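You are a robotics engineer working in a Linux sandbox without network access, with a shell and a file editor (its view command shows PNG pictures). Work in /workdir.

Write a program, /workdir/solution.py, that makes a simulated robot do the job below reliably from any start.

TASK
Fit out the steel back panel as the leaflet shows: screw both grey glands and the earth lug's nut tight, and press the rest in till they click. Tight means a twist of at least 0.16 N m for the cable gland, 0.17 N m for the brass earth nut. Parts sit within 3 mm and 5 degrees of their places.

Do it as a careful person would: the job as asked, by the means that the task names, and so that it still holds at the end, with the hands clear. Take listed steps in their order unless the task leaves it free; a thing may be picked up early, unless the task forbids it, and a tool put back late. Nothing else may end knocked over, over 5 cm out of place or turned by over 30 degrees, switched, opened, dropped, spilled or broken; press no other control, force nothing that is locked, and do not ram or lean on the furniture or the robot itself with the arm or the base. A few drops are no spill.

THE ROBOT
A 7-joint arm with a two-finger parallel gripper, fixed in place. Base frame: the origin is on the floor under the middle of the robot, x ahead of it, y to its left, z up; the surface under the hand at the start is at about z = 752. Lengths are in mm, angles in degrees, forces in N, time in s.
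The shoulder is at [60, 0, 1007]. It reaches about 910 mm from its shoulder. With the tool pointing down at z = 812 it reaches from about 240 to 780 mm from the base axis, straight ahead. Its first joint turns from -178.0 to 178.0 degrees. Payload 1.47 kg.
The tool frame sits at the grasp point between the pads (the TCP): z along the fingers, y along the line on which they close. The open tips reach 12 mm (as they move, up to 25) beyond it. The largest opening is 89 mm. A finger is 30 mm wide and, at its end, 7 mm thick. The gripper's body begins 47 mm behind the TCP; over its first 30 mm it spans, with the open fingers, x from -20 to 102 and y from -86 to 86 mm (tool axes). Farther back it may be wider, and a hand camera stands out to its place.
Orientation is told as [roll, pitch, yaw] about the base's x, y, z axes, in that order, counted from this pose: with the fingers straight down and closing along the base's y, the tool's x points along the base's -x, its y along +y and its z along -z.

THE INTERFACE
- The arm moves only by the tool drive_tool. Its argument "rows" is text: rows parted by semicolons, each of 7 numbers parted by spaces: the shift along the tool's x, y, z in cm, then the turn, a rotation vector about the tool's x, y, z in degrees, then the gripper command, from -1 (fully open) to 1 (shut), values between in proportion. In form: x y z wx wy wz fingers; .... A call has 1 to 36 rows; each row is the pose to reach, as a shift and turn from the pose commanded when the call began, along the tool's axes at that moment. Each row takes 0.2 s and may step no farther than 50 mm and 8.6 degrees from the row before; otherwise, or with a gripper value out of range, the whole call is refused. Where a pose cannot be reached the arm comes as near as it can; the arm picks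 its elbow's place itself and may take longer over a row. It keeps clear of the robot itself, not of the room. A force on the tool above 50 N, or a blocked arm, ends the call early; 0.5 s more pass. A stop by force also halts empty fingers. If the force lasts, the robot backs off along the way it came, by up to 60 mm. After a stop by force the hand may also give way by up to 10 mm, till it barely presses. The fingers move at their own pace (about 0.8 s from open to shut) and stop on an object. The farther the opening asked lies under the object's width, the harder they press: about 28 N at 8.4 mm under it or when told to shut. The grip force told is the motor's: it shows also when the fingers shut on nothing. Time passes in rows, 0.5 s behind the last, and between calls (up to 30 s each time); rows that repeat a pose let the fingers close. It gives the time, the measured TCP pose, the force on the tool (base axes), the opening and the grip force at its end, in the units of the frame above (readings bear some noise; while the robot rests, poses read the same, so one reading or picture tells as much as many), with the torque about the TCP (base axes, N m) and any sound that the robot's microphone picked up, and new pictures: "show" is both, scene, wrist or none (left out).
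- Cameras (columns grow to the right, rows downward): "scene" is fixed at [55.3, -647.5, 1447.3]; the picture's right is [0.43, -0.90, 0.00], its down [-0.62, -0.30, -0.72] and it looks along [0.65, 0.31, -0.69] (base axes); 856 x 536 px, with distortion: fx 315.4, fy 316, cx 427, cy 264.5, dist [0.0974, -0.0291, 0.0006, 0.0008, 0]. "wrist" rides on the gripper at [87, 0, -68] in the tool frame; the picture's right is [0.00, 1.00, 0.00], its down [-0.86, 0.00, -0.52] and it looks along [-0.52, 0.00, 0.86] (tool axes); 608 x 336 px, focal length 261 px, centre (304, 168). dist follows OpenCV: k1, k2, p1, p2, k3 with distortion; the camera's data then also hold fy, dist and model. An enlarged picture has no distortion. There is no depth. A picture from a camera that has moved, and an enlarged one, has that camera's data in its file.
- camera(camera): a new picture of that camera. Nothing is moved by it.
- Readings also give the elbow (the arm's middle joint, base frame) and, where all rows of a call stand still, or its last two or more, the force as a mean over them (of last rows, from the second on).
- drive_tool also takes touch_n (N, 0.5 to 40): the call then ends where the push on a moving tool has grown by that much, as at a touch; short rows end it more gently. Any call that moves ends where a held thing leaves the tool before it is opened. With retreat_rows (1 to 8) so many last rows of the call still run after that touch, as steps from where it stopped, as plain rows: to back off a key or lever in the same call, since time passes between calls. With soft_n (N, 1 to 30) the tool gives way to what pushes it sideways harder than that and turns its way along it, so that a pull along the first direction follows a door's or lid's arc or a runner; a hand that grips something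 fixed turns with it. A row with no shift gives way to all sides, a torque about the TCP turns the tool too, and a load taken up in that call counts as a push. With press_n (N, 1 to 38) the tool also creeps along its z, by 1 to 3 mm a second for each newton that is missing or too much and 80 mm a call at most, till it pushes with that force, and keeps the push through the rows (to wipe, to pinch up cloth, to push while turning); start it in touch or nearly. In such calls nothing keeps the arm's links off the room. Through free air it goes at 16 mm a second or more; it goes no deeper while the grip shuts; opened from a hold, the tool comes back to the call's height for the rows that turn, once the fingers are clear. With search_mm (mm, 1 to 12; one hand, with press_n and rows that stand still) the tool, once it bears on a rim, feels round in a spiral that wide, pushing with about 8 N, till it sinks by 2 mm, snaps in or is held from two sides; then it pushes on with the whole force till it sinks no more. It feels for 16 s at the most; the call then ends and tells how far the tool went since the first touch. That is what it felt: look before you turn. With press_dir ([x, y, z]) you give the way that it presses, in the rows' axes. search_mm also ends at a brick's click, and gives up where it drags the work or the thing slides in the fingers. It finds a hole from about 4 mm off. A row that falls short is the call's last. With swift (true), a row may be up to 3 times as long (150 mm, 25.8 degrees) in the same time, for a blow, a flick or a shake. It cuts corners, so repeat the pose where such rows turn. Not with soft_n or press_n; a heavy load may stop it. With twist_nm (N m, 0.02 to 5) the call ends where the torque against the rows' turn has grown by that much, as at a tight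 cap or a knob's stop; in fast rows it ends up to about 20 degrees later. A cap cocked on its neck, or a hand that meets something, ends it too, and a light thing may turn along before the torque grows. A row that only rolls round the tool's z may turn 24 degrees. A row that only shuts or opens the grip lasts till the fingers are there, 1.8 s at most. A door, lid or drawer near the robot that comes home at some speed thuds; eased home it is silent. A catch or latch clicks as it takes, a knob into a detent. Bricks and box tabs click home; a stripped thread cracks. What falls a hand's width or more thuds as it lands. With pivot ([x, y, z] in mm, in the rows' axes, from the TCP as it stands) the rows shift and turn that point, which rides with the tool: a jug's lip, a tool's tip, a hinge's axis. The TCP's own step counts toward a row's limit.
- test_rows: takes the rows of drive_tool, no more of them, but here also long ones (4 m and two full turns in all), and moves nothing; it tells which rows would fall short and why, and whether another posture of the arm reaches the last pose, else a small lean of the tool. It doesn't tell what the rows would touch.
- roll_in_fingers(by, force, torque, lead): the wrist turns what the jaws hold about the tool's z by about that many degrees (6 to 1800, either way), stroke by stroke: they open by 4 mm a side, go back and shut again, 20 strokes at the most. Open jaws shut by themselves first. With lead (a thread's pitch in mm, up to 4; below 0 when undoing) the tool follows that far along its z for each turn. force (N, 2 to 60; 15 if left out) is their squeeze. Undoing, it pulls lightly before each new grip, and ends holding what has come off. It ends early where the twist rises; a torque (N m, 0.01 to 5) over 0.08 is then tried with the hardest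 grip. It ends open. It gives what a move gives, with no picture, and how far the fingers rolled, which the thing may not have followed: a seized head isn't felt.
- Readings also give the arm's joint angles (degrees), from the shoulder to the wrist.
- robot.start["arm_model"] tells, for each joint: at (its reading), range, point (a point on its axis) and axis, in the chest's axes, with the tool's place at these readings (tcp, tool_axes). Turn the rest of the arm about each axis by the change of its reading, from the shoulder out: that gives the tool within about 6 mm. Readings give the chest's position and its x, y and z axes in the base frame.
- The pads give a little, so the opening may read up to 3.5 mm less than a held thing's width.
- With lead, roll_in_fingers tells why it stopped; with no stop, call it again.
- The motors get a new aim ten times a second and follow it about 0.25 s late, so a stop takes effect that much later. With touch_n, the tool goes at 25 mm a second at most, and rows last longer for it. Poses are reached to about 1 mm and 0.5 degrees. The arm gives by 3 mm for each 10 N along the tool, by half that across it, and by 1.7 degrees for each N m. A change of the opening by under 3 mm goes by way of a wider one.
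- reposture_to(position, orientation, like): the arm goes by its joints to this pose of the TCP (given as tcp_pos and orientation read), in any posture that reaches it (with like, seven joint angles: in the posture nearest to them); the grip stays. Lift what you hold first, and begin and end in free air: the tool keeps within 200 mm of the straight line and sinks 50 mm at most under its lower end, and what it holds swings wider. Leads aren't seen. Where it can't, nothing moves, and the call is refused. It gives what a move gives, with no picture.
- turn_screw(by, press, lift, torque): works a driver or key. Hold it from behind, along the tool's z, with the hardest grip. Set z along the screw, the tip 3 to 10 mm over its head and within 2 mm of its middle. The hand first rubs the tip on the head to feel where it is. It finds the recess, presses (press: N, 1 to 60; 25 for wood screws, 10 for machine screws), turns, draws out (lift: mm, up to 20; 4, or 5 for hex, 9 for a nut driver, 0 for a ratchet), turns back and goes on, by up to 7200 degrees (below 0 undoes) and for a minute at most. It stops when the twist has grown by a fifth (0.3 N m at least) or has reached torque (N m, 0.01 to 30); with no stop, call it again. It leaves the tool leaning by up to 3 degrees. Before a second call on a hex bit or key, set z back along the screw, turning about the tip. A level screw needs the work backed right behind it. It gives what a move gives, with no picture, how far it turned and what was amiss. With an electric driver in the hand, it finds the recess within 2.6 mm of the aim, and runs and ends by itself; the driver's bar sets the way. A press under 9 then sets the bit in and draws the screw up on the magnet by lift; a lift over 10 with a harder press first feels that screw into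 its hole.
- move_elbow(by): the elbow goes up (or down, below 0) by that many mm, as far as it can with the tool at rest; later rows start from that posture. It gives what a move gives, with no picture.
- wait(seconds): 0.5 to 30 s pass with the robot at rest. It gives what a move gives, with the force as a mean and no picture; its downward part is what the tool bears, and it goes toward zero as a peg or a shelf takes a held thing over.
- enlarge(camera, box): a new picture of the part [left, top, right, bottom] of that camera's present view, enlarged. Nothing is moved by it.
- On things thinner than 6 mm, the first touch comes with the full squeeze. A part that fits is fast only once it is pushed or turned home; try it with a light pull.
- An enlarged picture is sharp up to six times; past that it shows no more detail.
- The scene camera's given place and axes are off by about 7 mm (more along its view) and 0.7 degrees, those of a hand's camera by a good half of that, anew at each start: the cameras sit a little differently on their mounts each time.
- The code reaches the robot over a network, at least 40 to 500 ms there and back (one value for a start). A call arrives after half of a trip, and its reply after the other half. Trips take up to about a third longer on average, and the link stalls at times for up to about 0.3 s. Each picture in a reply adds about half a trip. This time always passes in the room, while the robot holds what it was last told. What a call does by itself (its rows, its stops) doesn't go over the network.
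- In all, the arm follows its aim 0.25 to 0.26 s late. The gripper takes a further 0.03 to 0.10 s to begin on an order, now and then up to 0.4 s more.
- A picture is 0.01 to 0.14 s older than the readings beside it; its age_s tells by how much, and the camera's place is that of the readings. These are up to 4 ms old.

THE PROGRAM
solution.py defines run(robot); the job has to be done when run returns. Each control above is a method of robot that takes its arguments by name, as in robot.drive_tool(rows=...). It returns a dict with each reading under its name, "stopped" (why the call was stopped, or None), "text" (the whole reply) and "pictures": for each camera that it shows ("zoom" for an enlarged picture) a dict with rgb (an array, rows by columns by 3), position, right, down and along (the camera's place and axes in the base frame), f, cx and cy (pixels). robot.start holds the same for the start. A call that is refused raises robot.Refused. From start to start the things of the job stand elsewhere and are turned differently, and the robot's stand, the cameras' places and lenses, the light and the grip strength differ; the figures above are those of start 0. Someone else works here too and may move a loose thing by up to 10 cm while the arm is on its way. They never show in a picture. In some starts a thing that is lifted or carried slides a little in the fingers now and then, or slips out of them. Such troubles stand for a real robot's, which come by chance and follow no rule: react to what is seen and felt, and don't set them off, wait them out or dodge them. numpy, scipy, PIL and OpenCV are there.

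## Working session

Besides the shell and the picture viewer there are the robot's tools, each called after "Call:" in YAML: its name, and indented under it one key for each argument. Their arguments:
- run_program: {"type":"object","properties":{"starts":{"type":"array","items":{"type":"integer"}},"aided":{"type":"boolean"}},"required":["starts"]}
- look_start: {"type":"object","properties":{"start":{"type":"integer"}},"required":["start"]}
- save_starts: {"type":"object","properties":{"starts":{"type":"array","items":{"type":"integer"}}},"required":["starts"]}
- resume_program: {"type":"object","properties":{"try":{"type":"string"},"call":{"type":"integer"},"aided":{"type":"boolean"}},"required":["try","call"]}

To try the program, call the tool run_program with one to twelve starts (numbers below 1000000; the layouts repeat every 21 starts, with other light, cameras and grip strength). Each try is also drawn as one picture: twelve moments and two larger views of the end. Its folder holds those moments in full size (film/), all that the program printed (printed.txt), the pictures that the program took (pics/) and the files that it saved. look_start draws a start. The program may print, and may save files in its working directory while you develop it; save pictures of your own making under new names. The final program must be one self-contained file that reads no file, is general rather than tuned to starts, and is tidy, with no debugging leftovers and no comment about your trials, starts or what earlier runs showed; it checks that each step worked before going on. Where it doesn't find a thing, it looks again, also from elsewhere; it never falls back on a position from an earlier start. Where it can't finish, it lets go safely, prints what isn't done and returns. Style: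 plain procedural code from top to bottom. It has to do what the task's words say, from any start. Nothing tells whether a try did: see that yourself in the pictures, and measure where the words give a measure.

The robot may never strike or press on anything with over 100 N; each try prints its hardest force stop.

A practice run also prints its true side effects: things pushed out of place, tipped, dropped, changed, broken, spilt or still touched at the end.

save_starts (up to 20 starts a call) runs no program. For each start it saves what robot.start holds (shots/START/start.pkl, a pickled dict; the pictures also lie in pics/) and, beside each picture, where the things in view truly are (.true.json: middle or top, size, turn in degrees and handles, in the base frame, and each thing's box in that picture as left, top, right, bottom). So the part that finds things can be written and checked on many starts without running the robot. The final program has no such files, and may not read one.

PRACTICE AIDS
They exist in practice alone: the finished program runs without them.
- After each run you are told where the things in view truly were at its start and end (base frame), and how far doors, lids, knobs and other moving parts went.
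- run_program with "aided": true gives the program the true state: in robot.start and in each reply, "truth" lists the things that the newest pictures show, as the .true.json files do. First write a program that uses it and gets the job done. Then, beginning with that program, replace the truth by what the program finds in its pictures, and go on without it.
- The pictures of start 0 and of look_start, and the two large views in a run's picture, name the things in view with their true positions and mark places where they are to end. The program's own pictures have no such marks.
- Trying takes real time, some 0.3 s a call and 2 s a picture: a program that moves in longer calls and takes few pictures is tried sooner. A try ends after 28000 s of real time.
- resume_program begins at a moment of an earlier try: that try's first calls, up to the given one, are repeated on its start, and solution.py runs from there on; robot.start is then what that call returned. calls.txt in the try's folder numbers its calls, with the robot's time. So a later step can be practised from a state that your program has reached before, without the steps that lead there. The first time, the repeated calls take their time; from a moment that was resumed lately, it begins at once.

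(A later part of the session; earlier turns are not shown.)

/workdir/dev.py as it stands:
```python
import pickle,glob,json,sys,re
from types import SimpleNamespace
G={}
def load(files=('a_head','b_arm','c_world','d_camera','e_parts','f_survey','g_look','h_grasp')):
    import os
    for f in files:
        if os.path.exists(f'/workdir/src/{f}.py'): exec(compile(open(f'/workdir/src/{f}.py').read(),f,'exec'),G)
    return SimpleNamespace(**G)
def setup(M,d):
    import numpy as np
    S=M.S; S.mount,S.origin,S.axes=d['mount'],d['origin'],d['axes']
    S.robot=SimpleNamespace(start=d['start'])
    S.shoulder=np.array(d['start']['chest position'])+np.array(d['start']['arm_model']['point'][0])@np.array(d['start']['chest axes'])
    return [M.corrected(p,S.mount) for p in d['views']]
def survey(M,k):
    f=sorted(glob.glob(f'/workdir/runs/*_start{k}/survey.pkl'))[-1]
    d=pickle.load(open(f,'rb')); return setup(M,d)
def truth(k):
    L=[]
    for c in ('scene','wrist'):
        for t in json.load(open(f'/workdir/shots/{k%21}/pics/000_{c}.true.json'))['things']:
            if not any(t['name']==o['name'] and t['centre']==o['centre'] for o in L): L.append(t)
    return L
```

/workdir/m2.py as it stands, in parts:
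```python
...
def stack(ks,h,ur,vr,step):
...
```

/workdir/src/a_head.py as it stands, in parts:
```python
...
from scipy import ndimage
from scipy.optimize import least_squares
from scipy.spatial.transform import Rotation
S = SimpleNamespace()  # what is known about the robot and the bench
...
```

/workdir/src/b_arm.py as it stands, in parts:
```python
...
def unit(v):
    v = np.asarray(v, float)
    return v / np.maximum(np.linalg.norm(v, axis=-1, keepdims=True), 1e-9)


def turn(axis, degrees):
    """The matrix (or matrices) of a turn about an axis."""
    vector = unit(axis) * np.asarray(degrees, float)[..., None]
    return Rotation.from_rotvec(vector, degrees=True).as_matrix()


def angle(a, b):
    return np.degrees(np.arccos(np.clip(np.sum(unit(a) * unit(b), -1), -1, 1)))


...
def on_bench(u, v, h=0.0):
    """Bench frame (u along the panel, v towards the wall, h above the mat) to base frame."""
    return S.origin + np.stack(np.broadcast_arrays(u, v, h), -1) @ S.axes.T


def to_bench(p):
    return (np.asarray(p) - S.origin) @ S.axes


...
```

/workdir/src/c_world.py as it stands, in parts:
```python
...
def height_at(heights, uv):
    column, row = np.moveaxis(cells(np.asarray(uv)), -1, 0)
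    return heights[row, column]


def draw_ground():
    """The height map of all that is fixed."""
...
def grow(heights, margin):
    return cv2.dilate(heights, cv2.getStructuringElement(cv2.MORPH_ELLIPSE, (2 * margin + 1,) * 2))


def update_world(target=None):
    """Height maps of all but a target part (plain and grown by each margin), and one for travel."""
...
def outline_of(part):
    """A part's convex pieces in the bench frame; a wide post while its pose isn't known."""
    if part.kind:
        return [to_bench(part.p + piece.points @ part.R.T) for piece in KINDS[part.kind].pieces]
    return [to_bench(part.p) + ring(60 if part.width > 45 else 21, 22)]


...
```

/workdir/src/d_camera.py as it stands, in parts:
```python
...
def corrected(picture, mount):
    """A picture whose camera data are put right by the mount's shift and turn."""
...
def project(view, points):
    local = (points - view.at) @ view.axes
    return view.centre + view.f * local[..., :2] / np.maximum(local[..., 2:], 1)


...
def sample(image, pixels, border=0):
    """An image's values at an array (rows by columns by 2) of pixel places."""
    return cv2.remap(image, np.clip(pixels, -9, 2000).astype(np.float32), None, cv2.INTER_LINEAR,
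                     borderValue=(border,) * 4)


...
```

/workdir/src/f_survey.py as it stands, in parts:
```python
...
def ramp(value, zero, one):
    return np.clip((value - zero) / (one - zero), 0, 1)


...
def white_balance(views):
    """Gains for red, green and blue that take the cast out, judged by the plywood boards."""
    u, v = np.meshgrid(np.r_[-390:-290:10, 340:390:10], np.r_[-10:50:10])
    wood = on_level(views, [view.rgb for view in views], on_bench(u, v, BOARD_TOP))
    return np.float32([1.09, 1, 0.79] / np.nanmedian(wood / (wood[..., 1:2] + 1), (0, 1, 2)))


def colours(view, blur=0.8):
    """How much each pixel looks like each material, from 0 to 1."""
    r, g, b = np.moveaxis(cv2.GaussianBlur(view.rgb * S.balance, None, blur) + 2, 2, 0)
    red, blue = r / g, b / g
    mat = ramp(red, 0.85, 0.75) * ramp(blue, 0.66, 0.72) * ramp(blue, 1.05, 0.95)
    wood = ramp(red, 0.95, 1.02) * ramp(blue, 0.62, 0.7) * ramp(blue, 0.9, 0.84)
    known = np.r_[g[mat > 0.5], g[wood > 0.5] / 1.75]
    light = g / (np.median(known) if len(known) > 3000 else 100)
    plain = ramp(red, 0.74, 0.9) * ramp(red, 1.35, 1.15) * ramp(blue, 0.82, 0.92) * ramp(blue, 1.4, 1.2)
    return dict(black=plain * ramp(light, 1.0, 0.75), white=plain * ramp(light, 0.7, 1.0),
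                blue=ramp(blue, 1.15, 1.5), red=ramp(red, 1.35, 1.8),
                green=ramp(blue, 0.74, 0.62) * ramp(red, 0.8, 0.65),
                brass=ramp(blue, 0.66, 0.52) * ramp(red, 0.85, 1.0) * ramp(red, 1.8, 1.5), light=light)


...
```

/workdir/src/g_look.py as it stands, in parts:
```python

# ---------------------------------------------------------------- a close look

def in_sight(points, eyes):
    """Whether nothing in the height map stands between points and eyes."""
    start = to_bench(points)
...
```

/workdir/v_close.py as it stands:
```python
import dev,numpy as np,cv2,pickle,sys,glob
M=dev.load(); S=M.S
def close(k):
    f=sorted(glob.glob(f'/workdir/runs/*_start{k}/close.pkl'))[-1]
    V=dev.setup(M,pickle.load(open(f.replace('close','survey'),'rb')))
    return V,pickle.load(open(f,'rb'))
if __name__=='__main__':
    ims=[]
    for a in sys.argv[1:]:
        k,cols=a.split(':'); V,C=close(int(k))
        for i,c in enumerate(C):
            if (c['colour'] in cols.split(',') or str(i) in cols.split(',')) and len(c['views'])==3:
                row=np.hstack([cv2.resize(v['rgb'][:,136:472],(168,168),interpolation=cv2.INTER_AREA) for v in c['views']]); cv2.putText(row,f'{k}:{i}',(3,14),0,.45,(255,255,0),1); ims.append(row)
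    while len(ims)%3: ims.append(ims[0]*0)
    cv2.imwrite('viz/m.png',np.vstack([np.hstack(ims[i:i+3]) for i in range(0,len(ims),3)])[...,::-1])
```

View /workdir/viz/m.png

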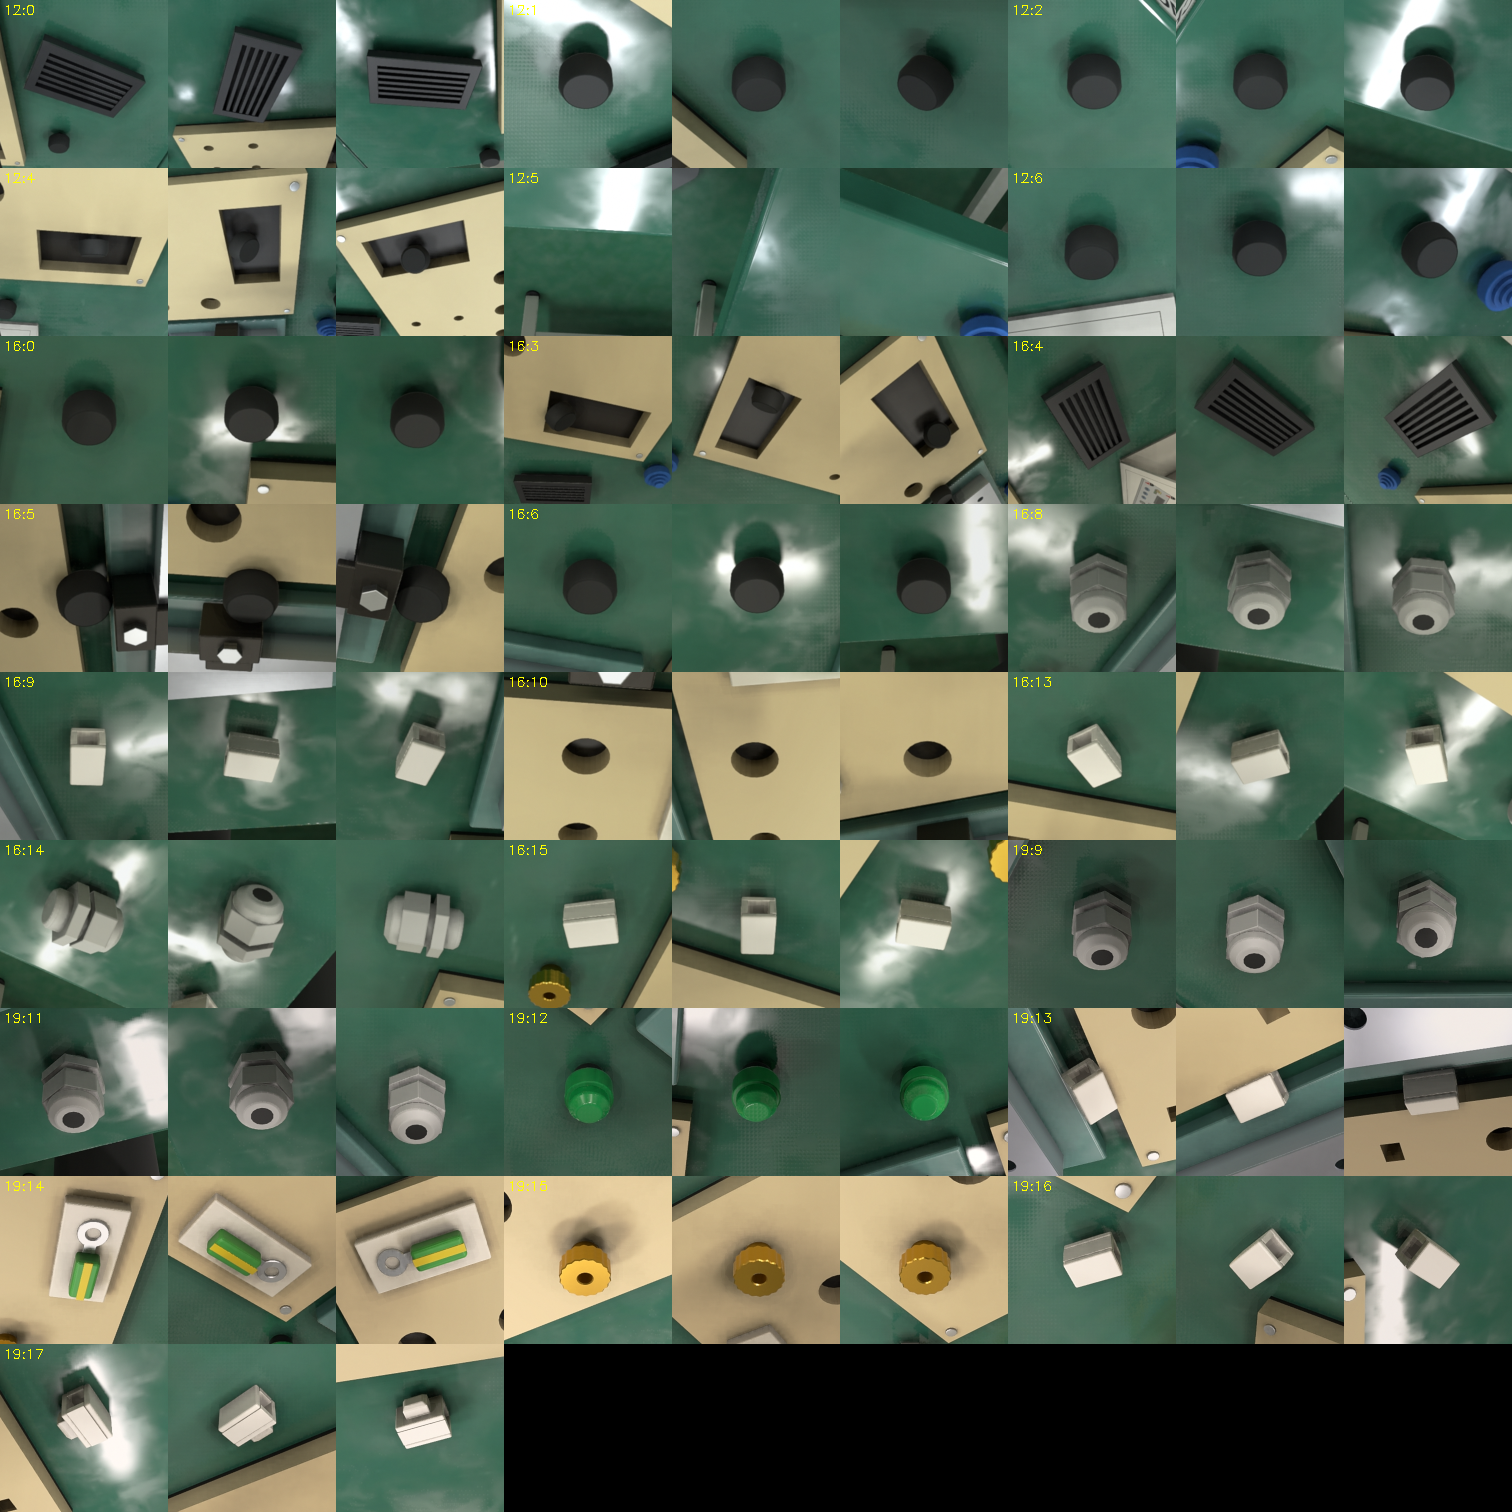

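```bash
cd /workdir && sed -i 's/^from scipy.optimize import least_squares/from scipy.optimize import least_squares\nfrom scipy.spatial import ConvexHull/' src/a_head.py && cat > src/e_parts.py <<'E'


# ---------------------------------------------------------------- the parts' shapes
# A part's frame has its origin at the tip of the stem and z up along it.

def ring(radius, z, sides=32):
    turns = np.arange(sides) * 2 * np.pi / sides
    return np.c_[radius * np.cos(turns), radius * np.sin(turns), np.full(sides, float(z))]


def oblong(length, width, z):
    return np.array([[x * length / 2, y * width / 2, z] for x, y in ((1, 1), (-1, 1), (-1, -1), (1, -1))])


def lathe(*profile, sides=32):
    """The corners of a round or six-sided piece, from (radius, z) pairs."""
    return np.vstack([ring(radius, z, sides) for radius, z in profile])


def slab(*profile):
    """The corners of a four-sided piece, from (length, width, z) triples."""
    return np.vstack([oblong(*level) for level in profile])


def shape(colour, pieces, bare=(), marks=(), **facts):
    """A kind of part from convex pieces. Bare pieces lack its colour; marks are loops on its faces."""
    lines, planes = [], []
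    for k, corners in enumerate([*pieces, *bare]):
        hull = ConvexHull(corners)
        planes.append(np.unique(hull.equations.round(6), axis=0))
        for face, (triangle, others) in enumerate(zip(hull.simplices, hull.neighbors)):
            for corner, other in enumerate(others):
                normals = hull.equations[[face, other], :3]
                if face < other and angle(*normals) > 1:
                    lines.append((*corners[np.delete(triangle, corner)], *normals,
                                  angle(*normals) > 22, k < len(pieces)))
    for loop, normal in marks:
        lines += [(a, b, normal, normal, True, False) for a, b in zip(loop, np.roll(loop, 1, 0))]
    samples = []
    for a, b, *rest in lines:
        length = np.linalg.norm(b - a)
        count = int(np.ceil(length / 3))
        samples += [(a + (b - a) * (k + 0.5) / count, unit(b - a), length / count, *rest) for k in range(count)]
    names = ("at", "along", "length", "one", "other", "crease", "coloured")
    edges = SimpleNamespace(**{name: np.array(values) for name, values in zip(names, zip(*samples))})
    points = np.vstack([*pieces, *bare])
    return SimpleNamespace(colour=colour, pieces=[*pieces, *bare], edges=edges, planes=planes,
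                           points=np.vstack([points, edges.at[::4]]),
                           middle=(points.min(0) + points.max(0)) / 2, **facts)


def lamp(colour):
    return shape(colour, [lathe((11.4, 9.3), (11.4, 19.3)), lathe((9.3, 19.3), (9.3, 24.3), (5.3, 28.4))],
                 bare=[lathe((6, 0), (7.8, 2), (7.8, 9.3))], period=0, seat=9.3, stem=15.6,
                 holds=[(9.3, 19.3, 22.8, 0)])


CLIP_TUNNEL = np.array([[12, 5.5, 9.8], [12, -5.5, 9.8], [12, -5.5, 19.8], [12, 5.5, 19.8]])
# period: the turn after which a part looks the same (0 if round). seat: z of the shoulder that rests on the panel.
# holds: bands that the pads can take, as z from, z to, width, and the turn of the closing line from y.
KINDS = {
    "gland": shape("white", [lathe((10, 0), (10, 8)), lathe((15.6, 8), (15.6, 14), sides=6),
                             lathe((10.5, 14), (10.5, 16.5)), lathe((14.5, 16.5), (14.5, 29), sides=6),
                             lathe((12, 29), (11.5, 32.5), (8, 36))], marks=[(ring(5, 36, 16), Z)],
                   period=60, seat=8, stem=20, holds=[(16.5, 29, 25.2, 0)]),
    "grommet": shape("blue", [lathe((8, 0), (9.9, 2.3), (9.9, 6.3)), lathe((15, 6.3), (15, 15.3)),
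                              lathe((11, 15.3), (11, 18.4)), lathe((8, 18.4), (8, 21.4)), lathe((5, 21.4), (5, 24.4))],
                     period=0, seat=6.3, stem=19.8, holds=[(6.3, 15.3, 30, 0)]),
    "clip": shape("white", [slab((9.4, 5.4, 0), (12, 8, 1.3), (12, 8, 7.3)), slab((24, 16, 7.3), (24, 16, 22.3))],
                  marks=[(CLIP_TUNNEL, X), (CLIP_TUNNEL * [-1, 1, 1], -X)],
                  period=180, seat=7.3, stem=14.4, holds=[(7.3, 22.3, 16, 0), (7.3, 22.3, 24, 90)]),
    "grille": shape("black", [slab((80, 40, 0), (83, 43, 2), (83, 43, 7)), slab((94, 54, 7), (94, 54, 17))],
                    period=180, seat=7, stem=94, holds=[(7, 17, 54, 0)]),
    "green lamp": lamp("green"),
    "red lamp": lamp("red"),
    "lug": shape("sleeve", [slab((24, 12, 0), (24, 12, 8.5))], bare=[lathe((7.5, 0), (7.5, 1.2)) - 24.5 * X],
                 marks=[(ring(3.7, 1.2, 16) - 24.5 * X, Z)], period=360, seat=0, stem=99, holds=[(0, 8.5, 12, 0)]),
    "nut": shape("brass", [lathe((6.9, 0), (6.9, 9.5)), lathe((11.9, 9.5), (11.9, 19.5))],
                 marks=[(ring(3.5, 19.5, 16), Z), (ring(3.5, 0, 16), -Z)],
                 period=0, seat=9.5, stem=13.8, holds=[(9.5, 19.5, 23.8, 0)]),
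    "buffer": shape("black", [lathe((3, 0), (4.9, 2.5), (4.9, 7.7)), lathe((13, 7.7), (13, 17), (11, 20.8))],
                    period=0, seat=7.7, stem=9.8, holds=[(7.7, 17, 26, 0)]),
}
E
python3 - <<'E'
s=open('/workdir/src/c_world.py').read()
s=s.replace("piece.points @ part.R.T","piece @ part.R.T")
open('/workdir/src/c_world.py','w').write(s)
s=open('/workdir/src/g_look.py').read()
s=s.replace('''

# ---------------------------------------------------------------- a close look
''','''

# ---------------------------------------------------------------- fitting a part's shape to pictures

def prepare(view, kind):
    """A view with its picture made ready for fitting: colour, and likeness to the part, sharp and soft."""
    layers = np.dstack([view.rgb * S.balance, colours(view)[kind.colour]]).astype(np.float32)
    return SimpleNamespace(**vars(view), sharp=cv2.GaussianBlur(layers, None, 0.9), soft=cv2.GaussianBlur(layers, None, 2.5))


def visible_edges(kind, p, R, eye):
    """Points on the edges that an eye sees, the directions across them, their weights, and which bound the colour."""
    edges, eye = kind.edges, (eye - p) @ R
    front, other_front = (np.sum((eye - edges.at) * normal, 1) > 0 for normal in (edges.one, edges.other))
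    use = np.nonzero((front != other_front) | (front & edges.crease))[0]
    at, way = edges.at[use], unit(eye - edges.at[use])
    hidden, inner = np.zeros((2, len(use)), bool)
    for planes in kind.planes:
        slope = way @ planes[:, :3].T
        meet = -(at @ planes[:, :3].T + planes[:, 3] + 0.2) / np.where(np.abs(slope) < 1e-6, 1e-6, slope)
        enter, leave = np.where(slope < 0, meet, -999).max(1), np.where(slope >= 0, meet, 999).min(1)
        hidden |= (enter < leave) & (leave > 0.1)
        inner |= enter < leave
    use, way, outer = use[~hidden], way[~hidden], ~inner[~hidden]
    across = np.cross(edges.along[use], way)
    weight = edges.length[use] * np.linalg.norm(across, axis=1) * np.where(outer, 1, 0.4)
    across = unit(across * np.sign(np.sum(across * (edges.one + edges.other)[use], 1) + 1e-9)[:, None])
    return p + edges.at[use] @ R.T, across @ R.T, weight, outer & edges.coloured[use]


def contrast(one, other):
    """How far two colours lie apart, hue counting more than brightness."""
    change = one[..., :3] - other[..., :3]
    grey = change.mean(-1, keepdims=True)
    return np.linalg.norm(0.6 * grey + 1.5 * (change - grey), axis=-1)


def find_edges(view, at, across, bounds, reach):
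    """How far across each model edge the picture's edge lies, and how sure that is."""
    spacing = max(np.mean(np.linalg.norm(at - view.at, axis=1)) / view.f, 0.2)
    steps = spacing * np.arange(-int(reach / spacing) - 6, int(reach / spacing) + 7)
    pixels = project(view, at[:, None] + across[:, None] * steps[:, None])
    seen = sample(view.sharp, pixels, np.nan)
    change = np.nan_to_num(contrast(seen[:, :-2], seen[:, 2:]))
    before, middle, after = change[:, 3:-5], change[:, 4:-4], change[:, 5:-3]
    level = np.nan_to_num(seen[:, 5:-5, 1]) + 25
    sure = np.tanh((middle - 0.6 * np.minimum(change[:, :-8], change[:, 8:])) / level / 0.07)
    inside, outside = np.nan_to_num(seen[:, 1:-9, 3]), np.nan_to_num(seen[:, 9:-1, 3])
    sure *= np.where(bounds[:, None], 0.1 + 0.3 * inside + 0.6 * np.clip(inside - outside, 0, 1), 0.7)
    sure *= (middle >= before) & (middle > after)
    offsets = steps[5:-5] + spacing * np.clip(0.5 * (after - before) / (2 * middle - after - before + 1e-6), -0.5, 0.5)
    best = np.arange(len(at)), np.argmax(sure * np.exp(-2 * (offsets / (reach + 0.3)) ** 2), 1)
    return offsets[best], np.maximum(sure[best], 0)


def refine(kind, p, R, views, reaches, loose=(5, 5, 5, 30, 30, 30), frame=np.eye(3), resting=True):
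    """Moves a pose till the part's edges lie on the pictures' edges; also gives each view's score.

    loose tells how far it is likely to shift along and turn about the frame's axes.
    """
    stiffness = np.diag(1 / np.r_[loose[:3], np.radians(loose[3:])] ** 2)
    moved = np.zeros(6)
    for reach in reaches:
        middle = p + R @ kind.middle
        normal, pull, scores = stiffness.copy(), -stiffness @ moved, []
        for view in views:
            at, across, weight, bounds = visible_edges(kind, p, R, view.at)
            offsets, sure = find_edges(view, at, across, bounds, reach)
            if resting:
                clear = in_sight(at + 0.7 * Z, view.at)
                sure, weight = sure * clear, weight * np.where(clear, 1, 0.4)
            scores.append(np.average(sure * np.exp(-2 * offsets ** 2), weights=weight))
            J = np.hstack([across @ frame, np.cross(at - middle, across) @ frame])
            trust = weight * sure ** 2 / (1 + (2.5 * offsets / reach) ** 2) / (0.3 * reach + 0.3) ** 2
            normal += J.T * trust @ J
            pull += J.T @ (trust * offsets)
        step = np.linalg.solve(normal, pull)
        moved += step
        R = Rotation.from_rotvec(frame @ step[3:]).as_matrix() @ R
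        p = middle + frame @ step[:3] - R @ kind.middle
    return p, R, np.array(scores)


def attitudes(kind):
    """Ways that a part of this kind may be turned as it lies."""
    period, flat = kind.period, kind.middle[2] < 9
    for tilt in (0, 180):
        for spin in np.arange(0, period, 12 if flat or period < 90 else 22.5) if period else [0]:
            yield turn(Z, spin) @ turn(Y, tilt)
    for tilt in () if flat else (45, 90) if period else (22, 45, 68, 92):
        for bearing in range(0, 360, 30):
            for spin in (0, period / 2) if period else [0]:
                yield turn(Z, bearing) @ turn(Y, tilt) @ turn(Z, spin)


def rest_height(kind, R, middles, heights):
    """How high a part's middle lies when it rests on a height map, at bench places of its middle."""
    points = (kind.points - kind.middle) @ R.T @ S.axes
    points = points[np.argsort(points[:, 2])[:int(0.7 * len(points)):2]]
    return (height_at(heights, middles[:, None, :2] + points[:, :2]) - points[:, 2]).max(1)


def rough_poses(kind, views, point, spread):
    """The best place for each attitude on a coarse grid round a point, as (score, p, R)."""
    low, high = -grow(-S.ground, 3), grow(S.ground, 2)
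    grid = np.stack(np.meshgrid(*[np.arange(-half, half + 1, 2.5) for half in spread], [0]), -1).reshape(-1, 3)
    grid = (grid + to_bench(point)) * [1, 1, 0]
    found = []
    for R in attitudes(kind):
        lowest, highest = (rest_height(kind, R, grid, heights) for heights in (low, high))
        middles = np.vstack([(grid + (lowest + up)[:, None] * Z)[lowest + up < highest + 1] for up in (0, 3, 6, 9, 12)])
        middles = on_bench(*middles.T)
        score, nominal = 0, middles.mean(0)
        for view in views:
            at, across, weight, bounds = (a[::3] for a in visible_edges(kind, nominal - R @ kind.middle, R, view.at))
            places = (middles - nominal)[:, None] + at
            inside, outside = (sample(view.soft, project(view, places + side * across)) for side in (-1.2, 1.2))
            edge = np.tanh(contrast(inside, outside) / (inside[..., 1] + outside[..., 1] + 50) / 0.06)
            match = 0.4 * edge + bounds * (0.8 * inside[..., 3] - 0.6 * outside[..., 3])
            score += match @ weight / weight.sum() / len(views)
        found.append((score.max(), middles[score.argmax()] - R @ kind.middle, R))
    return sorted(found, key=lambda pose: -pose[0])


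def fit_pose(kind, views, point, spread):
    """The pose in which a part of this kind best explains the pictures, as (score, p, R)."""
    views = [prepare(view, kind) for view in views]
    rough = rough_poses(kind, views, point, spread)
    upright = next(pose for pose in rough if pose[2][2, 2] > 0.99)
    fits = []
    for _, p, R in [upright] + [pose for pose in rough[:9] if pose is not upright]:
        p, R, scores = refine(kind, p, R, views, (3, 3, 2, 2, 1.2, 1, 0.7))
        middle = to_bench(p + R @ kind.middle)[None]
        lowest, highest = (rest_height(kind, R, middle, heights)[0] for heights in (-grow(-S.ground, 1), S.grown[0]))
        unlikely = np.clip(max(lowest - middle[0, 2], middle[0, 2] - highest) - 1, 0, 4)
        fits.append((scores.mean() - 0.03 * unlikely, p, R))
    return max(fits, key=lambda fit: fit[0])


# ---------------------------------------------------------------- a close look
''')
open('/workdir/src/g_look.py','w').write(s)
s=open('/workdir/src/f_survey.py').read()
s=s.replace('''    return dict(black=plain * ramp(light, 1.0, 0.75), white=plain * ramp(light, 0.7, 1.0),
                blue=ramp(blue, 1.15, 1.5), red=ramp(red, 1.35, 1.8),
                green=ramp(blue, 0.74, 0.62) * ramp(red, 0.8, 0.65),
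                brass=ramp(blue, 0.66, 0.52) * ramp(red, 0.85, 1.0) * ramp(red, 1.8, 1.5), light=light)
''','''    return dict(black=plain * ramp(light, 1.0, 0.75), white=plain * ramp(light, 0.6, 0.9),
                blue=ramp(blue, 1.15, 1.5), red=ramp(red, 1.35, 1.8),
                green=ramp(blue, 0.74, 0.62) * ramp(red, 0.8, 0.65),
                brass=ramp(blue, 0.66, 0.52) * ramp(red, 0.85, 1.0) * ramp(red, 1.8, 1.5),
                sleeve=ramp(blue, 0.68, 0.55) * ramp(red, 1.25, 1.1))
''')
open('/workdir/src/f_survey.py','w').write(s)
E
cat > t_fit.py <<'E'
import dev,numpy as np,cv2,pickle,sys,glob,time
from v_close import close,M,S
S.ground=M.draw_ground(); S.furniture=0*S.ground; S.parts=[]; M.update_world()
NAME={'gland':'gland','grommet':'grommet','clip':'clip','grille':'grille','green lamp':'green','red lamp':'red','lug':'lug','nut':'nut','buffer':'buffer'}
def overlay(view,kind,p,R,size=250,span=None):
    at,ac,w,b=M.visible_edges(kind,p,R,view.at); c=M.project(view,p+R@kind.middle)
    px=M.project(view,at); half=span or max(np.abs(px-c).max()*1.25,40); k=size/2/half
    A=np.float32([[k,0,size/2-k*c[0]],[0,k,size/2-k*c[1]]]); im=cv2.warpAffine(view.rgb,A,(size,size),flags=cv2.INTER_CUBIC)
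    if kind.colour=='black': im=(255*(im/255.)**.6).astype(np.uint8)
    for q,bb in zip(px,b): cv2.circle(im,tuple(((q-c)*k*16+size*8).astype(int)),14,(255,0,255) if bb else (255,160,0),-1,cv2.LINE_AA,4)
    return im
def run(k,sel=None):
    V,C=close(k); S.balance=M.white_balance(V); T=dev.truth(k); out=[]
    for i,c in enumerate(C):
        if sel and not(str(i) in sel or c['colour'] in sel) or len(c['views'])<2: continue
        views=[M.corrected(v,S.mount) for v in c['views']]; t=time.time(); res=[]
        for n,kind in M.KINDS.items():
            if kind.colour==c['colour'].replace('lug','sleeve') and (n!='grille' or c['width']>45):
                b=M.to_bench(c['p']); pocket=-385<b[0]<-285 and 55<b[1]<115 and n=='buffer'
                res.append((*M.fit_pose(kind,views,M.on_bench(-335,85,15) if pocket else c['p'],(32,12) if pocket else (15,15) if n in('grille','lug') else (7.5,7.5)),n))
        res.sort(key=lambda r:-r[0]); sc,p,R,n=res[0]; kind=M.KINDS[n]; mid=p+R@kind.middle
        TT=T+[x for x in (c['truth'] or []) if 'nut' in x['name']]
        tt=min(TT,key=lambda x:np.linalg.norm(x['centre']-mid)); e=mid-tt['centre']
        s=f"{k}:{i} {n} {sc:.2f}"+''.join(f' ({r[3]} {r[0]:.2f})' for r in res[1:])+f" tilt {M.angle(R[:,2],M.Z):.0f}"
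        if np.linalg.norm(e)<30:
            s+=f"/{tt['tilt']} e {e.round(1)}"
            if kind.period and tt['tilt']<5: s+=f" yaw {(np.degrees(np.arctan2(R[1,0],R[0,0]))-tt['yaw']+kind.period/2)%kind.period-kind.period/2:.1f}"
            if NAME[n] not in tt['name']: s+=' WRONG'
        else: s+=' none'
        out.append(dict(s=s,n=n,p=p,R=R,sc=sc,views=views,tt=tt,e=e,t=time.time()-t))
    return out
if __name__=='__main__':
    ims=[]
    for a in sys.argv[1:]:
        k,_,sel=a.partition(':')
        for o in run(int(k),sel.split(',') if sel else None):
            print(o['s'],f"{o['t']:.0f}s"); row=np.hstack([overlay(v,M.KINDS[o['n']],o['p'],o['R']) for v in o['views']]+[np.zeros((250,250,3),np.uint8)]*(3-len(o['views'])))
            cv2.putText(row,o['s'][:24],(3,14),0,.5,(255,255,0),1); ims.append(row)
    ims=ims[:12]
    while len(ims)%2: ims.append(ims[0]*0)
    cv2.imwrite('viz/m.png',np.vstack([np.hstack(ims[i:i+2]) for i in range(0,len(ims),2)])[...,::-1])
E
python3 t_fit.py 16
```

```text
16:0 buffer 0.76 tilt 2/0 e [1.4 0.2 0.5] 2s
16:1 grommet 0.72 tilt 0/0 e [1.1 0.  0.7] 2s
16:2 grommet 0.72 tilt 0/0 e [0.6 0.3 0.6] 2s
16:3 buffer 0.39 tilt 38/41 e [0.2 0.2 0.1] 2s
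16:4 grille 0.62 (buffer 0.20) tilt 0/0 e [ 0.4 -0.3  0.3] yaw 0.2 3s
16:5 buffer 0.44 tilt 11/9 e [ 0.8 -0.8  0.5] 1s
16:6 buffer 0.78 tilt 1/0 e [1.3 0.3 0.5] 1s
16:7 grommet 0.72 tilt 0/0 e [0.7 0.2 0.9] 1s
16:8 gland 0.56 (clip 0.27) tilt 0/0 e [ 0.8 -0.2  0.3] yaw 29.2 2s
16:9 clip 0.63 (gland 0.18) tilt 1/0 e [ 1.1 -0.4 -0.6] yaw 0.2 3s
16:10 buffer 0.15 tilt 20 none 1s
16:11 red lamp 0.71 tilt 0/0 e [1.1 0.2 0.9] 1s
16:12 lug 0.43 tilt 7/0 e [0.6 0.3 0.6] yaw -1.3 1s
16:13 clip 0.56 (gland 0.19) tilt 1/0 e [ 0.3  0.3 -0.3] yaw -0.3 3s
16:14 gland 0.55 (clip 0.29) tilt 93/93 e [ 0.6 -0.7 -0. ] 2s
16:15 clip 0.63 (gland 0.17) tilt 2/0 e [ 1.2  0.3 -0.7] yaw -0.3 2s
16:16 nut 0.47 tilt 1/0 e [ 1.6  0.2 -0.8] 1s
16:17 green lamp 0.64 tilt 2/0 e [1.2 0.2 1.2] 1s
```

```bash
cd /workdir && python3 t_fit.py 16:3,4,5,8,9,12,14,16,17,7 12:4 19:13 | tail -2
```

```text
12:4 buffer 0.28 tilt 37/41 e [ 0.4 -2.   0. ] 2s
19:13 clip 0.52 (gland 0.17) tilt 34/26 e [-1.   1.4  0.7] 3s
```

View /workdir/viz/m.png

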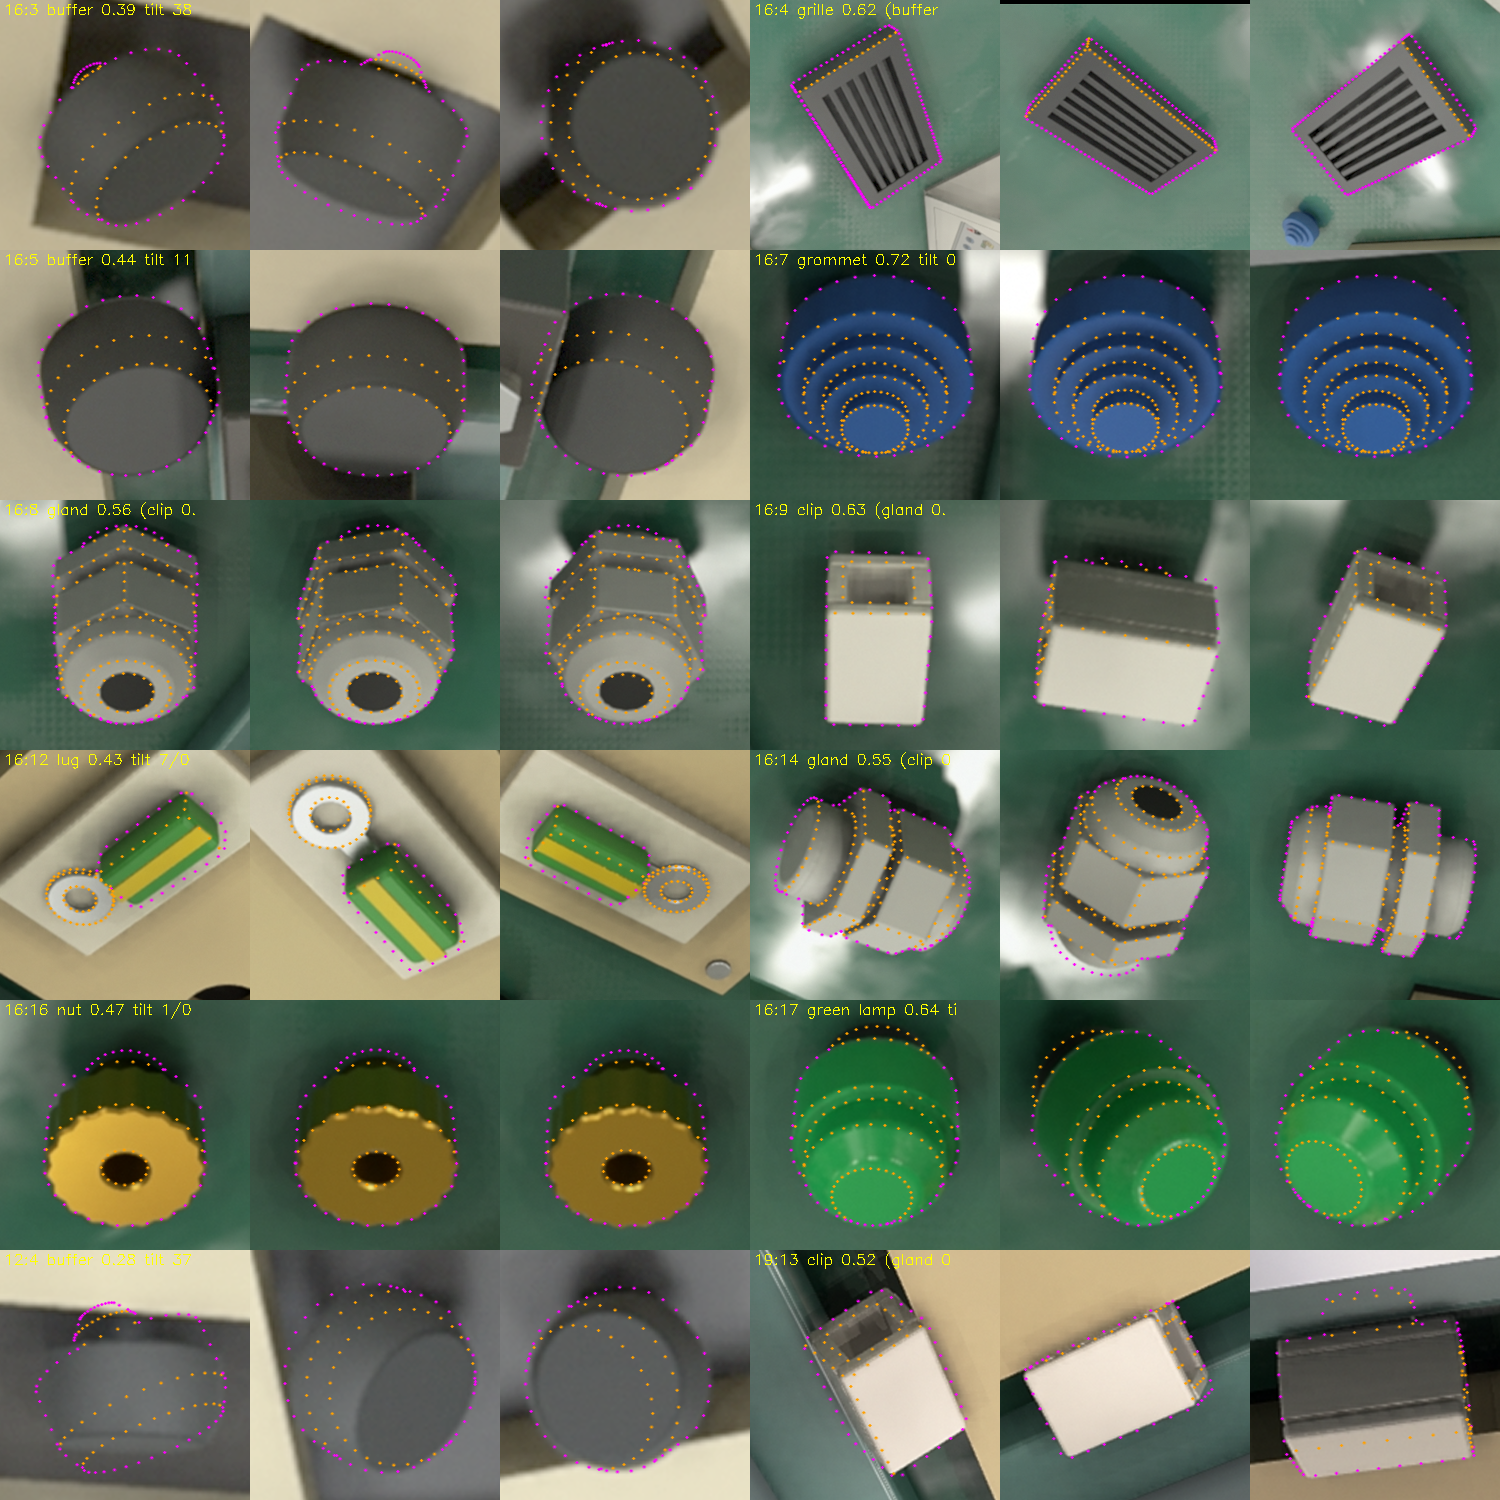

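```bash
cd /workdir && python3 - <<'E'
import numpy as np,cv2
from v_close import close,M,S
ims=[]
def crop(v,half=75):
    c=M.project(M.corrected(v,S.mount),P).astype(int); im=v['rgb'][max(c[1]-half,0):c[1]+half,c[0]-half:c[0]+half]
    return cv2.resize(im,(375,375),interpolation=cv2.INTER_CUBIC)
V,C=close(19)
for i,js,h in((17,(0,1,2),75),(16,(0,),75),(14,(0,1,2),110),(15,(0,),75)):
    P=C[i]['p']; ims+=[crop(C[i]['views'][j],h) for j in js]
cv2.imwrite('viz/m.png',np.vstack([np.hstack(ims[:4]),np.hstack(ims[4:])])[...,::-1])
E
```

```text
(no output)
```

View /workdir/viz/m.png

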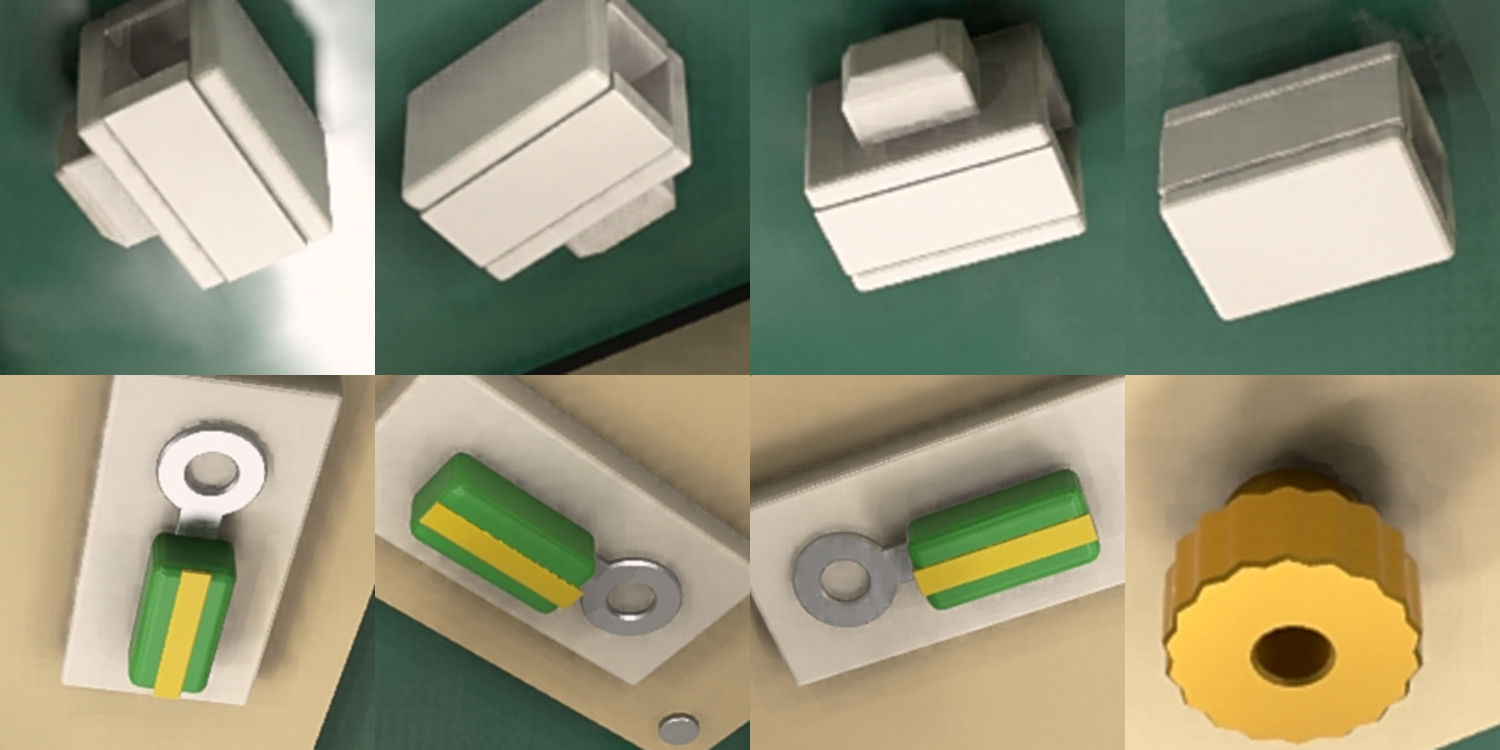

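```bash
cd /workdir && cat > t_all.py <<'E'
import pickle,sys
from t_fit import *
for k in sys.argv[1:]:
    out=run(int(k))
    pickle.dump([{a:(b if a!='views' else [v.given for v in b]) for a,b in o.items()} for o in out]+[dict(mount=S.mount,origin=S.origin,axes=S.axes,balance=S.balance)],open(f'viz/fit{k}.pkl','wb'))
    E=np.array([o['e'] for o in out if 'none' not in o['s'] and o['tt']['tilt']==0]); print(k,'mean e',np.median(E,0).round(1))
    for o in out:
        if 'none' in o['s'] or 'WRONG' in o['s'] or o['tt']['tilt']>0 or o['sc']<0.45 or np.abs(o['e']-np.median(E,0)).max()>1.5 or (M.angle(o['R'][:,2],M.Z)>3): print('  ',o['s'])
E
(python3 t_all.py 11 12 13 > viz/a.txt &) ; python3 t_all.py 15 17 19 > viz/b.txt; sleep 8; cat viz/a.txt viz/b.txt
```

```text
11 mean e [ 0.6 -0.2  0.7]
   11:4 buffer 0.23 tilt 63 none
   11:7 buffer 0.69 tilt 43/43 e [ 0.1 -0.3 -0.1]
   11:10 nut 0.50 tilt 0 none
   11:13 lug 0.43 tilt 4/0 e [1.1 0.3 0.1] yaw -1.6
12 mean e [ 0.1 -0.5  0.6]
   12:4 buffer 0.28 tilt 37/41 e [ 0.4 -2.   0. ]
   12:5 buffer 0.04 tilt 21 none
   12:8 grommet 0.73 tilt 179/0 e [ 0.3 -0.5 -1.5]
   12:10 clip 0.68 (gland 0.16) tilt 90/90 e [ 0.4 -0.8  0.1]
   12:13 lug 0.42 tilt 1/0 e [ 0.7 -0.7  0.3] yaw 2.2
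   12:15 nut 0.33 tilt 1 none
   12:17 green lamp 0.62 tilt 180/180 e [ 0.4 -0.3  0.5]
13 mean e [ 0.3  0.3 -0.3]
   13:4 buffer 0.39 tilt 2/0 e [ 0.7  0.5 -0.3]
   13:6 grille 0.51 (buffer 0.20) tilt 3/3 e [ 0.4 -0.1 -1.2] yaw -0.7
   13:10 lug 0.45 tilt 5/0 e [ 0.9  0.6 -0.2] yaw -1.1
   13:11 clip 0.63 (gland 0.24) tilt 4/0 e [ 0.6 -0.  -1. ] yaw -0.3
   13:12 buffer 0.05 tilt 59 none
   13:13 nut 0.27 tilt 2 none
15 mean e [ 0.8 -0.3  0.1]
   15:4 buffer 0.18 tilt 68 none
   15:7 buffer 0.74 tilt 43/43 e [ 0.8 -0.5  0.3]
   15:12 clip 0.54 (gland 0.18) tilt 14/19 e [ 0.7  0.1 -1. ]
   15:14 lug 0.55 tilt 7/0 e [ 0.7 -0.2  0.3] yaw -1.6
   15:15 nut 0.49 tilt 1 none
   15:16 gland 0.53 (clip 0.29) tilt 92/93 e [ 0.1  0.2 -0.3]
   15:17 red lamp 0.68 tilt 89/90 e [1.4 0.3 0.1]
17 mean e [-0.4 -0.4  0.6]
   17:3 buffer 0.18 tilt 49 none
   17:7 grommet 0.70 tilt 179/0 e [-0.6 -0.4 -1.6]
   17:12 lug 0.52 tilt 3/0 e [-0.7 -0.4  0.7] yaw -1.6
   17:14 nut 0.61 tilt 1 none
19 mean e [-0.8  0.1  0.6]
   19:1 buffer 0.66 tilt 43/43 e [-0.9 -0.4 -0.3]
   19:13 clip 0.52 (gland 0.17) tilt 34/26 e [-1.   1.4  0.7]
   19:14 lug 0.49 tilt 4/0 e [-1.3  0.1  0.3] yaw -0.3
   19:15 nut 0.65 tilt 3 none
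   19:17 clip 0.58 (gland 0.18) tilt 92/90 e [-1.  -0.1 -0.1]
```

```bash
cd /workdir && cat > t_shape.py <<'E'
import pickle,sys,numpy as np,dev
from scipy.optimize import minimize
M=dev.load(); S=M.S; lathe,slab,ring,shape,X,Z=M.lathe,M.slab,M.ring,M.shape,M.X,M.Z
def clip(L,W,z0,z1,c,tw,t0,t1):
    T=np.array([[L/2,tw,t0],[L/2,-tw,t0],[L/2,-tw,t1],[L/2,tw,t1]])
    return shape('white',[slab((9.4,5.4,0),(12,8,1.3),(12,8,z0)),slab((L,W,z0),(L,W,z1))],marks=[(T,X),(T*[-1,1,1],-X)])
def lug(L,W,z0,H,c,d,r,t,b,sl,sw,sz):
    return shape('sleeve',[slab((L-2*c,W-2*c,z0),(L,W,z0+c),(L,W,H-c),(L-2*c,W-2*c,H))],bare=[lathe((r,0),(r,t))-d*X],marks=[(ring(b,t,16)-d*X,Z),(M.oblong(sl,sw,sz),Z)])
def nut(rc,r,z0,z1,b): return shape('brass',[lathe((rc,0),(rc,z0)),lathe((r,z0),(r,z1))],marks=[(ring(b,z1,16),Z)])
def buffer(r,z0,z1,r2,z2,rs): return shape('black',[lathe((3,0),(rs,2.5),(rs,z0)),lathe((r,z0),(r,z1),(r2,z2))])
def lampf(r,z0,z1,r2,z2,r3,z3): return shape('red',[lathe((r,z0),(r,z1)),lathe((r2,z1),(r2,z2),(r3,z3))],bare=[lathe((6,0),(7.8,2),(7.8,z0))])
def grom(r,z0,z1,r2,z2,r3,z3,r4,z4): return shape('blue',[lathe((8,0),(9.9,2.3),(9.9,z0)),lathe((r,z0),(r,z1)),lathe((r2,z1),(r2,z2)),lathe((r3,z2),(r3,z3)),lathe((r4,z3),(r4,z4))])
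def gland(r0,z0,r1,z1,z2,r2,z3,r3,r4,z4,r5,z5,b): return shape('white',[lathe((r0,0),(r0,z0)),lathe((r1,z0),(r1,z1),sides=6),lathe((10.5,z1),(10.5,z2)),lathe((r2,z2),(r2,z3),sides=6),lathe((r3,z3),(r4,z4),(r5,z5))],marks=[(ring(b,z5,16),Z)])
def grille(L,W,z0,z1): return shape('black',[slab((80,40,0),(83,43,2),(83,43,z0)),slab((L,W,z0),(L,W,z1))])
J=dict(clip=(clip,[24,16,7.3,22.3,0,5.5,9.8,19.8]),lug=(lug,[24,12,0,8.5,1.2,24.5,7.5,1.2,3.7,24,4,8.7]),nut=(nut,[6.9,11.6,9.5,19.5,3.5]),buffer=(buffer,[13,7.7,17,11,20.8,4.9]),
 lamp=(lampf,[11.4,9.3,19.3,9.3,24.3,5.3,28.4]),grommet=(grom,[15,6.3,15.3,11,18.4,8,21.4,5,24.4]),gland=(gland,[10,8,15.6,14,16.5,14.5,29,12,11.5,32.5,8,36,5]),grille=(grille,[94,54,7,17]))
for n in sys.argv[1:]:
    f,x=J[n]; x=np.array(x,float); D=[]
    for k in (11,12,13,15,17,19):
        L=pickle.load(open(f'viz/fit{k}.pkl','rb')); c=L.pop(); S.balance=c['balance']
        for o in L:
            if o['n']==n.replace('lamp','red lamp') and o['sc']>.4 and M.angle(o['R'][:,2],Z)<170:
                D.append([o['p'],o['R'],[M.prepare(M.corrected(v,c['mount']),f(*x)) for v in o['views']],c['origin'][2],o['tt']['tilt']>5 and n!='nut'])
    D=sorted(D,key=lambda d:not d[4])[:2]+[d for d in D if not d[4]][::max(1,len(D)//6)][:6]
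    def score(x,keep=False):
        k=f(*x); s=0
        for d in D:
            p,R,sc=M.refine(k,d[0],d[1],d[2],(1,.7,.7) if keep else (.8,.7),resting=False); s+=sc.mean()
            if keep: d[0],d[1]=p,R
        return s/len(D)
    s0=best=score(x,True)
    for step in (.5,.3,.3,.15):
        for i in range(len(x)):
            for sg in (1,-1):
                hit=False
                while True:
                    y=x.copy(); y[i]+=sg*step; s=score(y)
                    if s>best+1e-3: x,best,hit=y,s,True
                    else: break
                if hit: break
        best=score(x,True)
    print(n,round(s0,2),round(best,2),x.round(1).tolist(),'z',np.round([d[0][2]-740 for d in D if not d[4]],1),'tilt',np.round([M.angle(d[1][:,2],Z) for d in D]))
E
(python3 t_shape.py clip lug nut buffer > viz/a.txt &) ; python3 t_shape.py lamp grommet grille gland > viz/b.txt; sleep 5; cat viz/a.txt viz/b.txt; python3 t_fit.py 12:8,15 17:7 13:13,4 15:12
```

```text
clip 0.68 0.75 [23.8, 15.8, 7.2, 21.5, 0.0, 5.0, 10.3, 19.3] z [ 0.4  0.4 -0.6 -0.2  0.1] tilt [91. 18.  0.  1.  2.  0.  1.]
lug 0.55 0.61 [24.2, 11.0, -0.8, 8.8, 1.2, 23.7, 7.2, 1.2, 3.7, 25.0, 4.0, 8.7] z [23.5 23.7 23.5 23.7 21.9 23.1 23.6 23.7] tilt [0. 1. 0. 1. 1. 0. 1. 2.]
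nut 0.59 0.64 [5.9, 11.6, 10.3, 19.5, 3.5] z [-0.8 -1.2 -0.8 -1.2 15.  15.1] tilt [1. 1. 1. 1. 0. 2.]
buffer 0.75 0.78 [13.0, 7.7, 16.3, 11.5, 20.3, 3.9] z [ 0.   0.1 -0.7 -0.4  0.1  0.3] tilt [42. 42.  1.  1.  4.  1.  2.  2.]
lamp 0.69 0.71 [11.4, 8.8, 19.1, 9.3, 24.3, 5.8, 28.4] z [1.2 1.2 1.2 0.  0.8 1.1] tilt [90.  1.  1.  0.  3.  1.  0.]
grommet 0.7 0.73 [15.0, 6.3, 15.3, 10.8, 17.9, 8.3, 22.1, 5.3, 25.0] z [ 0.8  0.8  0.8  0.8  0.8 -0.1  0.3  3.5] tilt [0. 1. 0. 0. 0. 1. 0. 0.]
grille 0.67 0.67 [94.0, 54.0, 7.0, 17.0] z [ 0.2 -0.1  0.2 -0.1  1.3 -0.5 -0.1  9.1] tilt [0. 0. 0. 0. 3. 0. 0. 1.]
gland 0.59 0.65 [8.5, 7.5, 15.6, 13.5, 16.5, 14.5, 28.5, 12.5, 11.5, 32.5, 8.2, 35.5, 5.0] z [ 0.7  0.7  0.7 -0.3  0.2  0.6  0.8] tilt [94.  0.  0.  0.  1.  1.  0.  0.]
12:8 grommet 0.73 tilt 179/0 e [ 0.3 -0.5 -1.5] 2s
12:15 nut 0.33 tilt 1 none 1s
17:7 grommet 0.70 tilt 179/0 e [-0.6 -0.4 -1.6] 2s
13:4 buffer 0.39 tilt 2/0 e [ 0.7  0.5 -0.3] 3s
13:13 nut 0.27 tilt 2 none 1s
15:12 clip 0.54 (gland 0.18) tilt 14/19 e [ 0.7  0.1 -1. ] 4s
```

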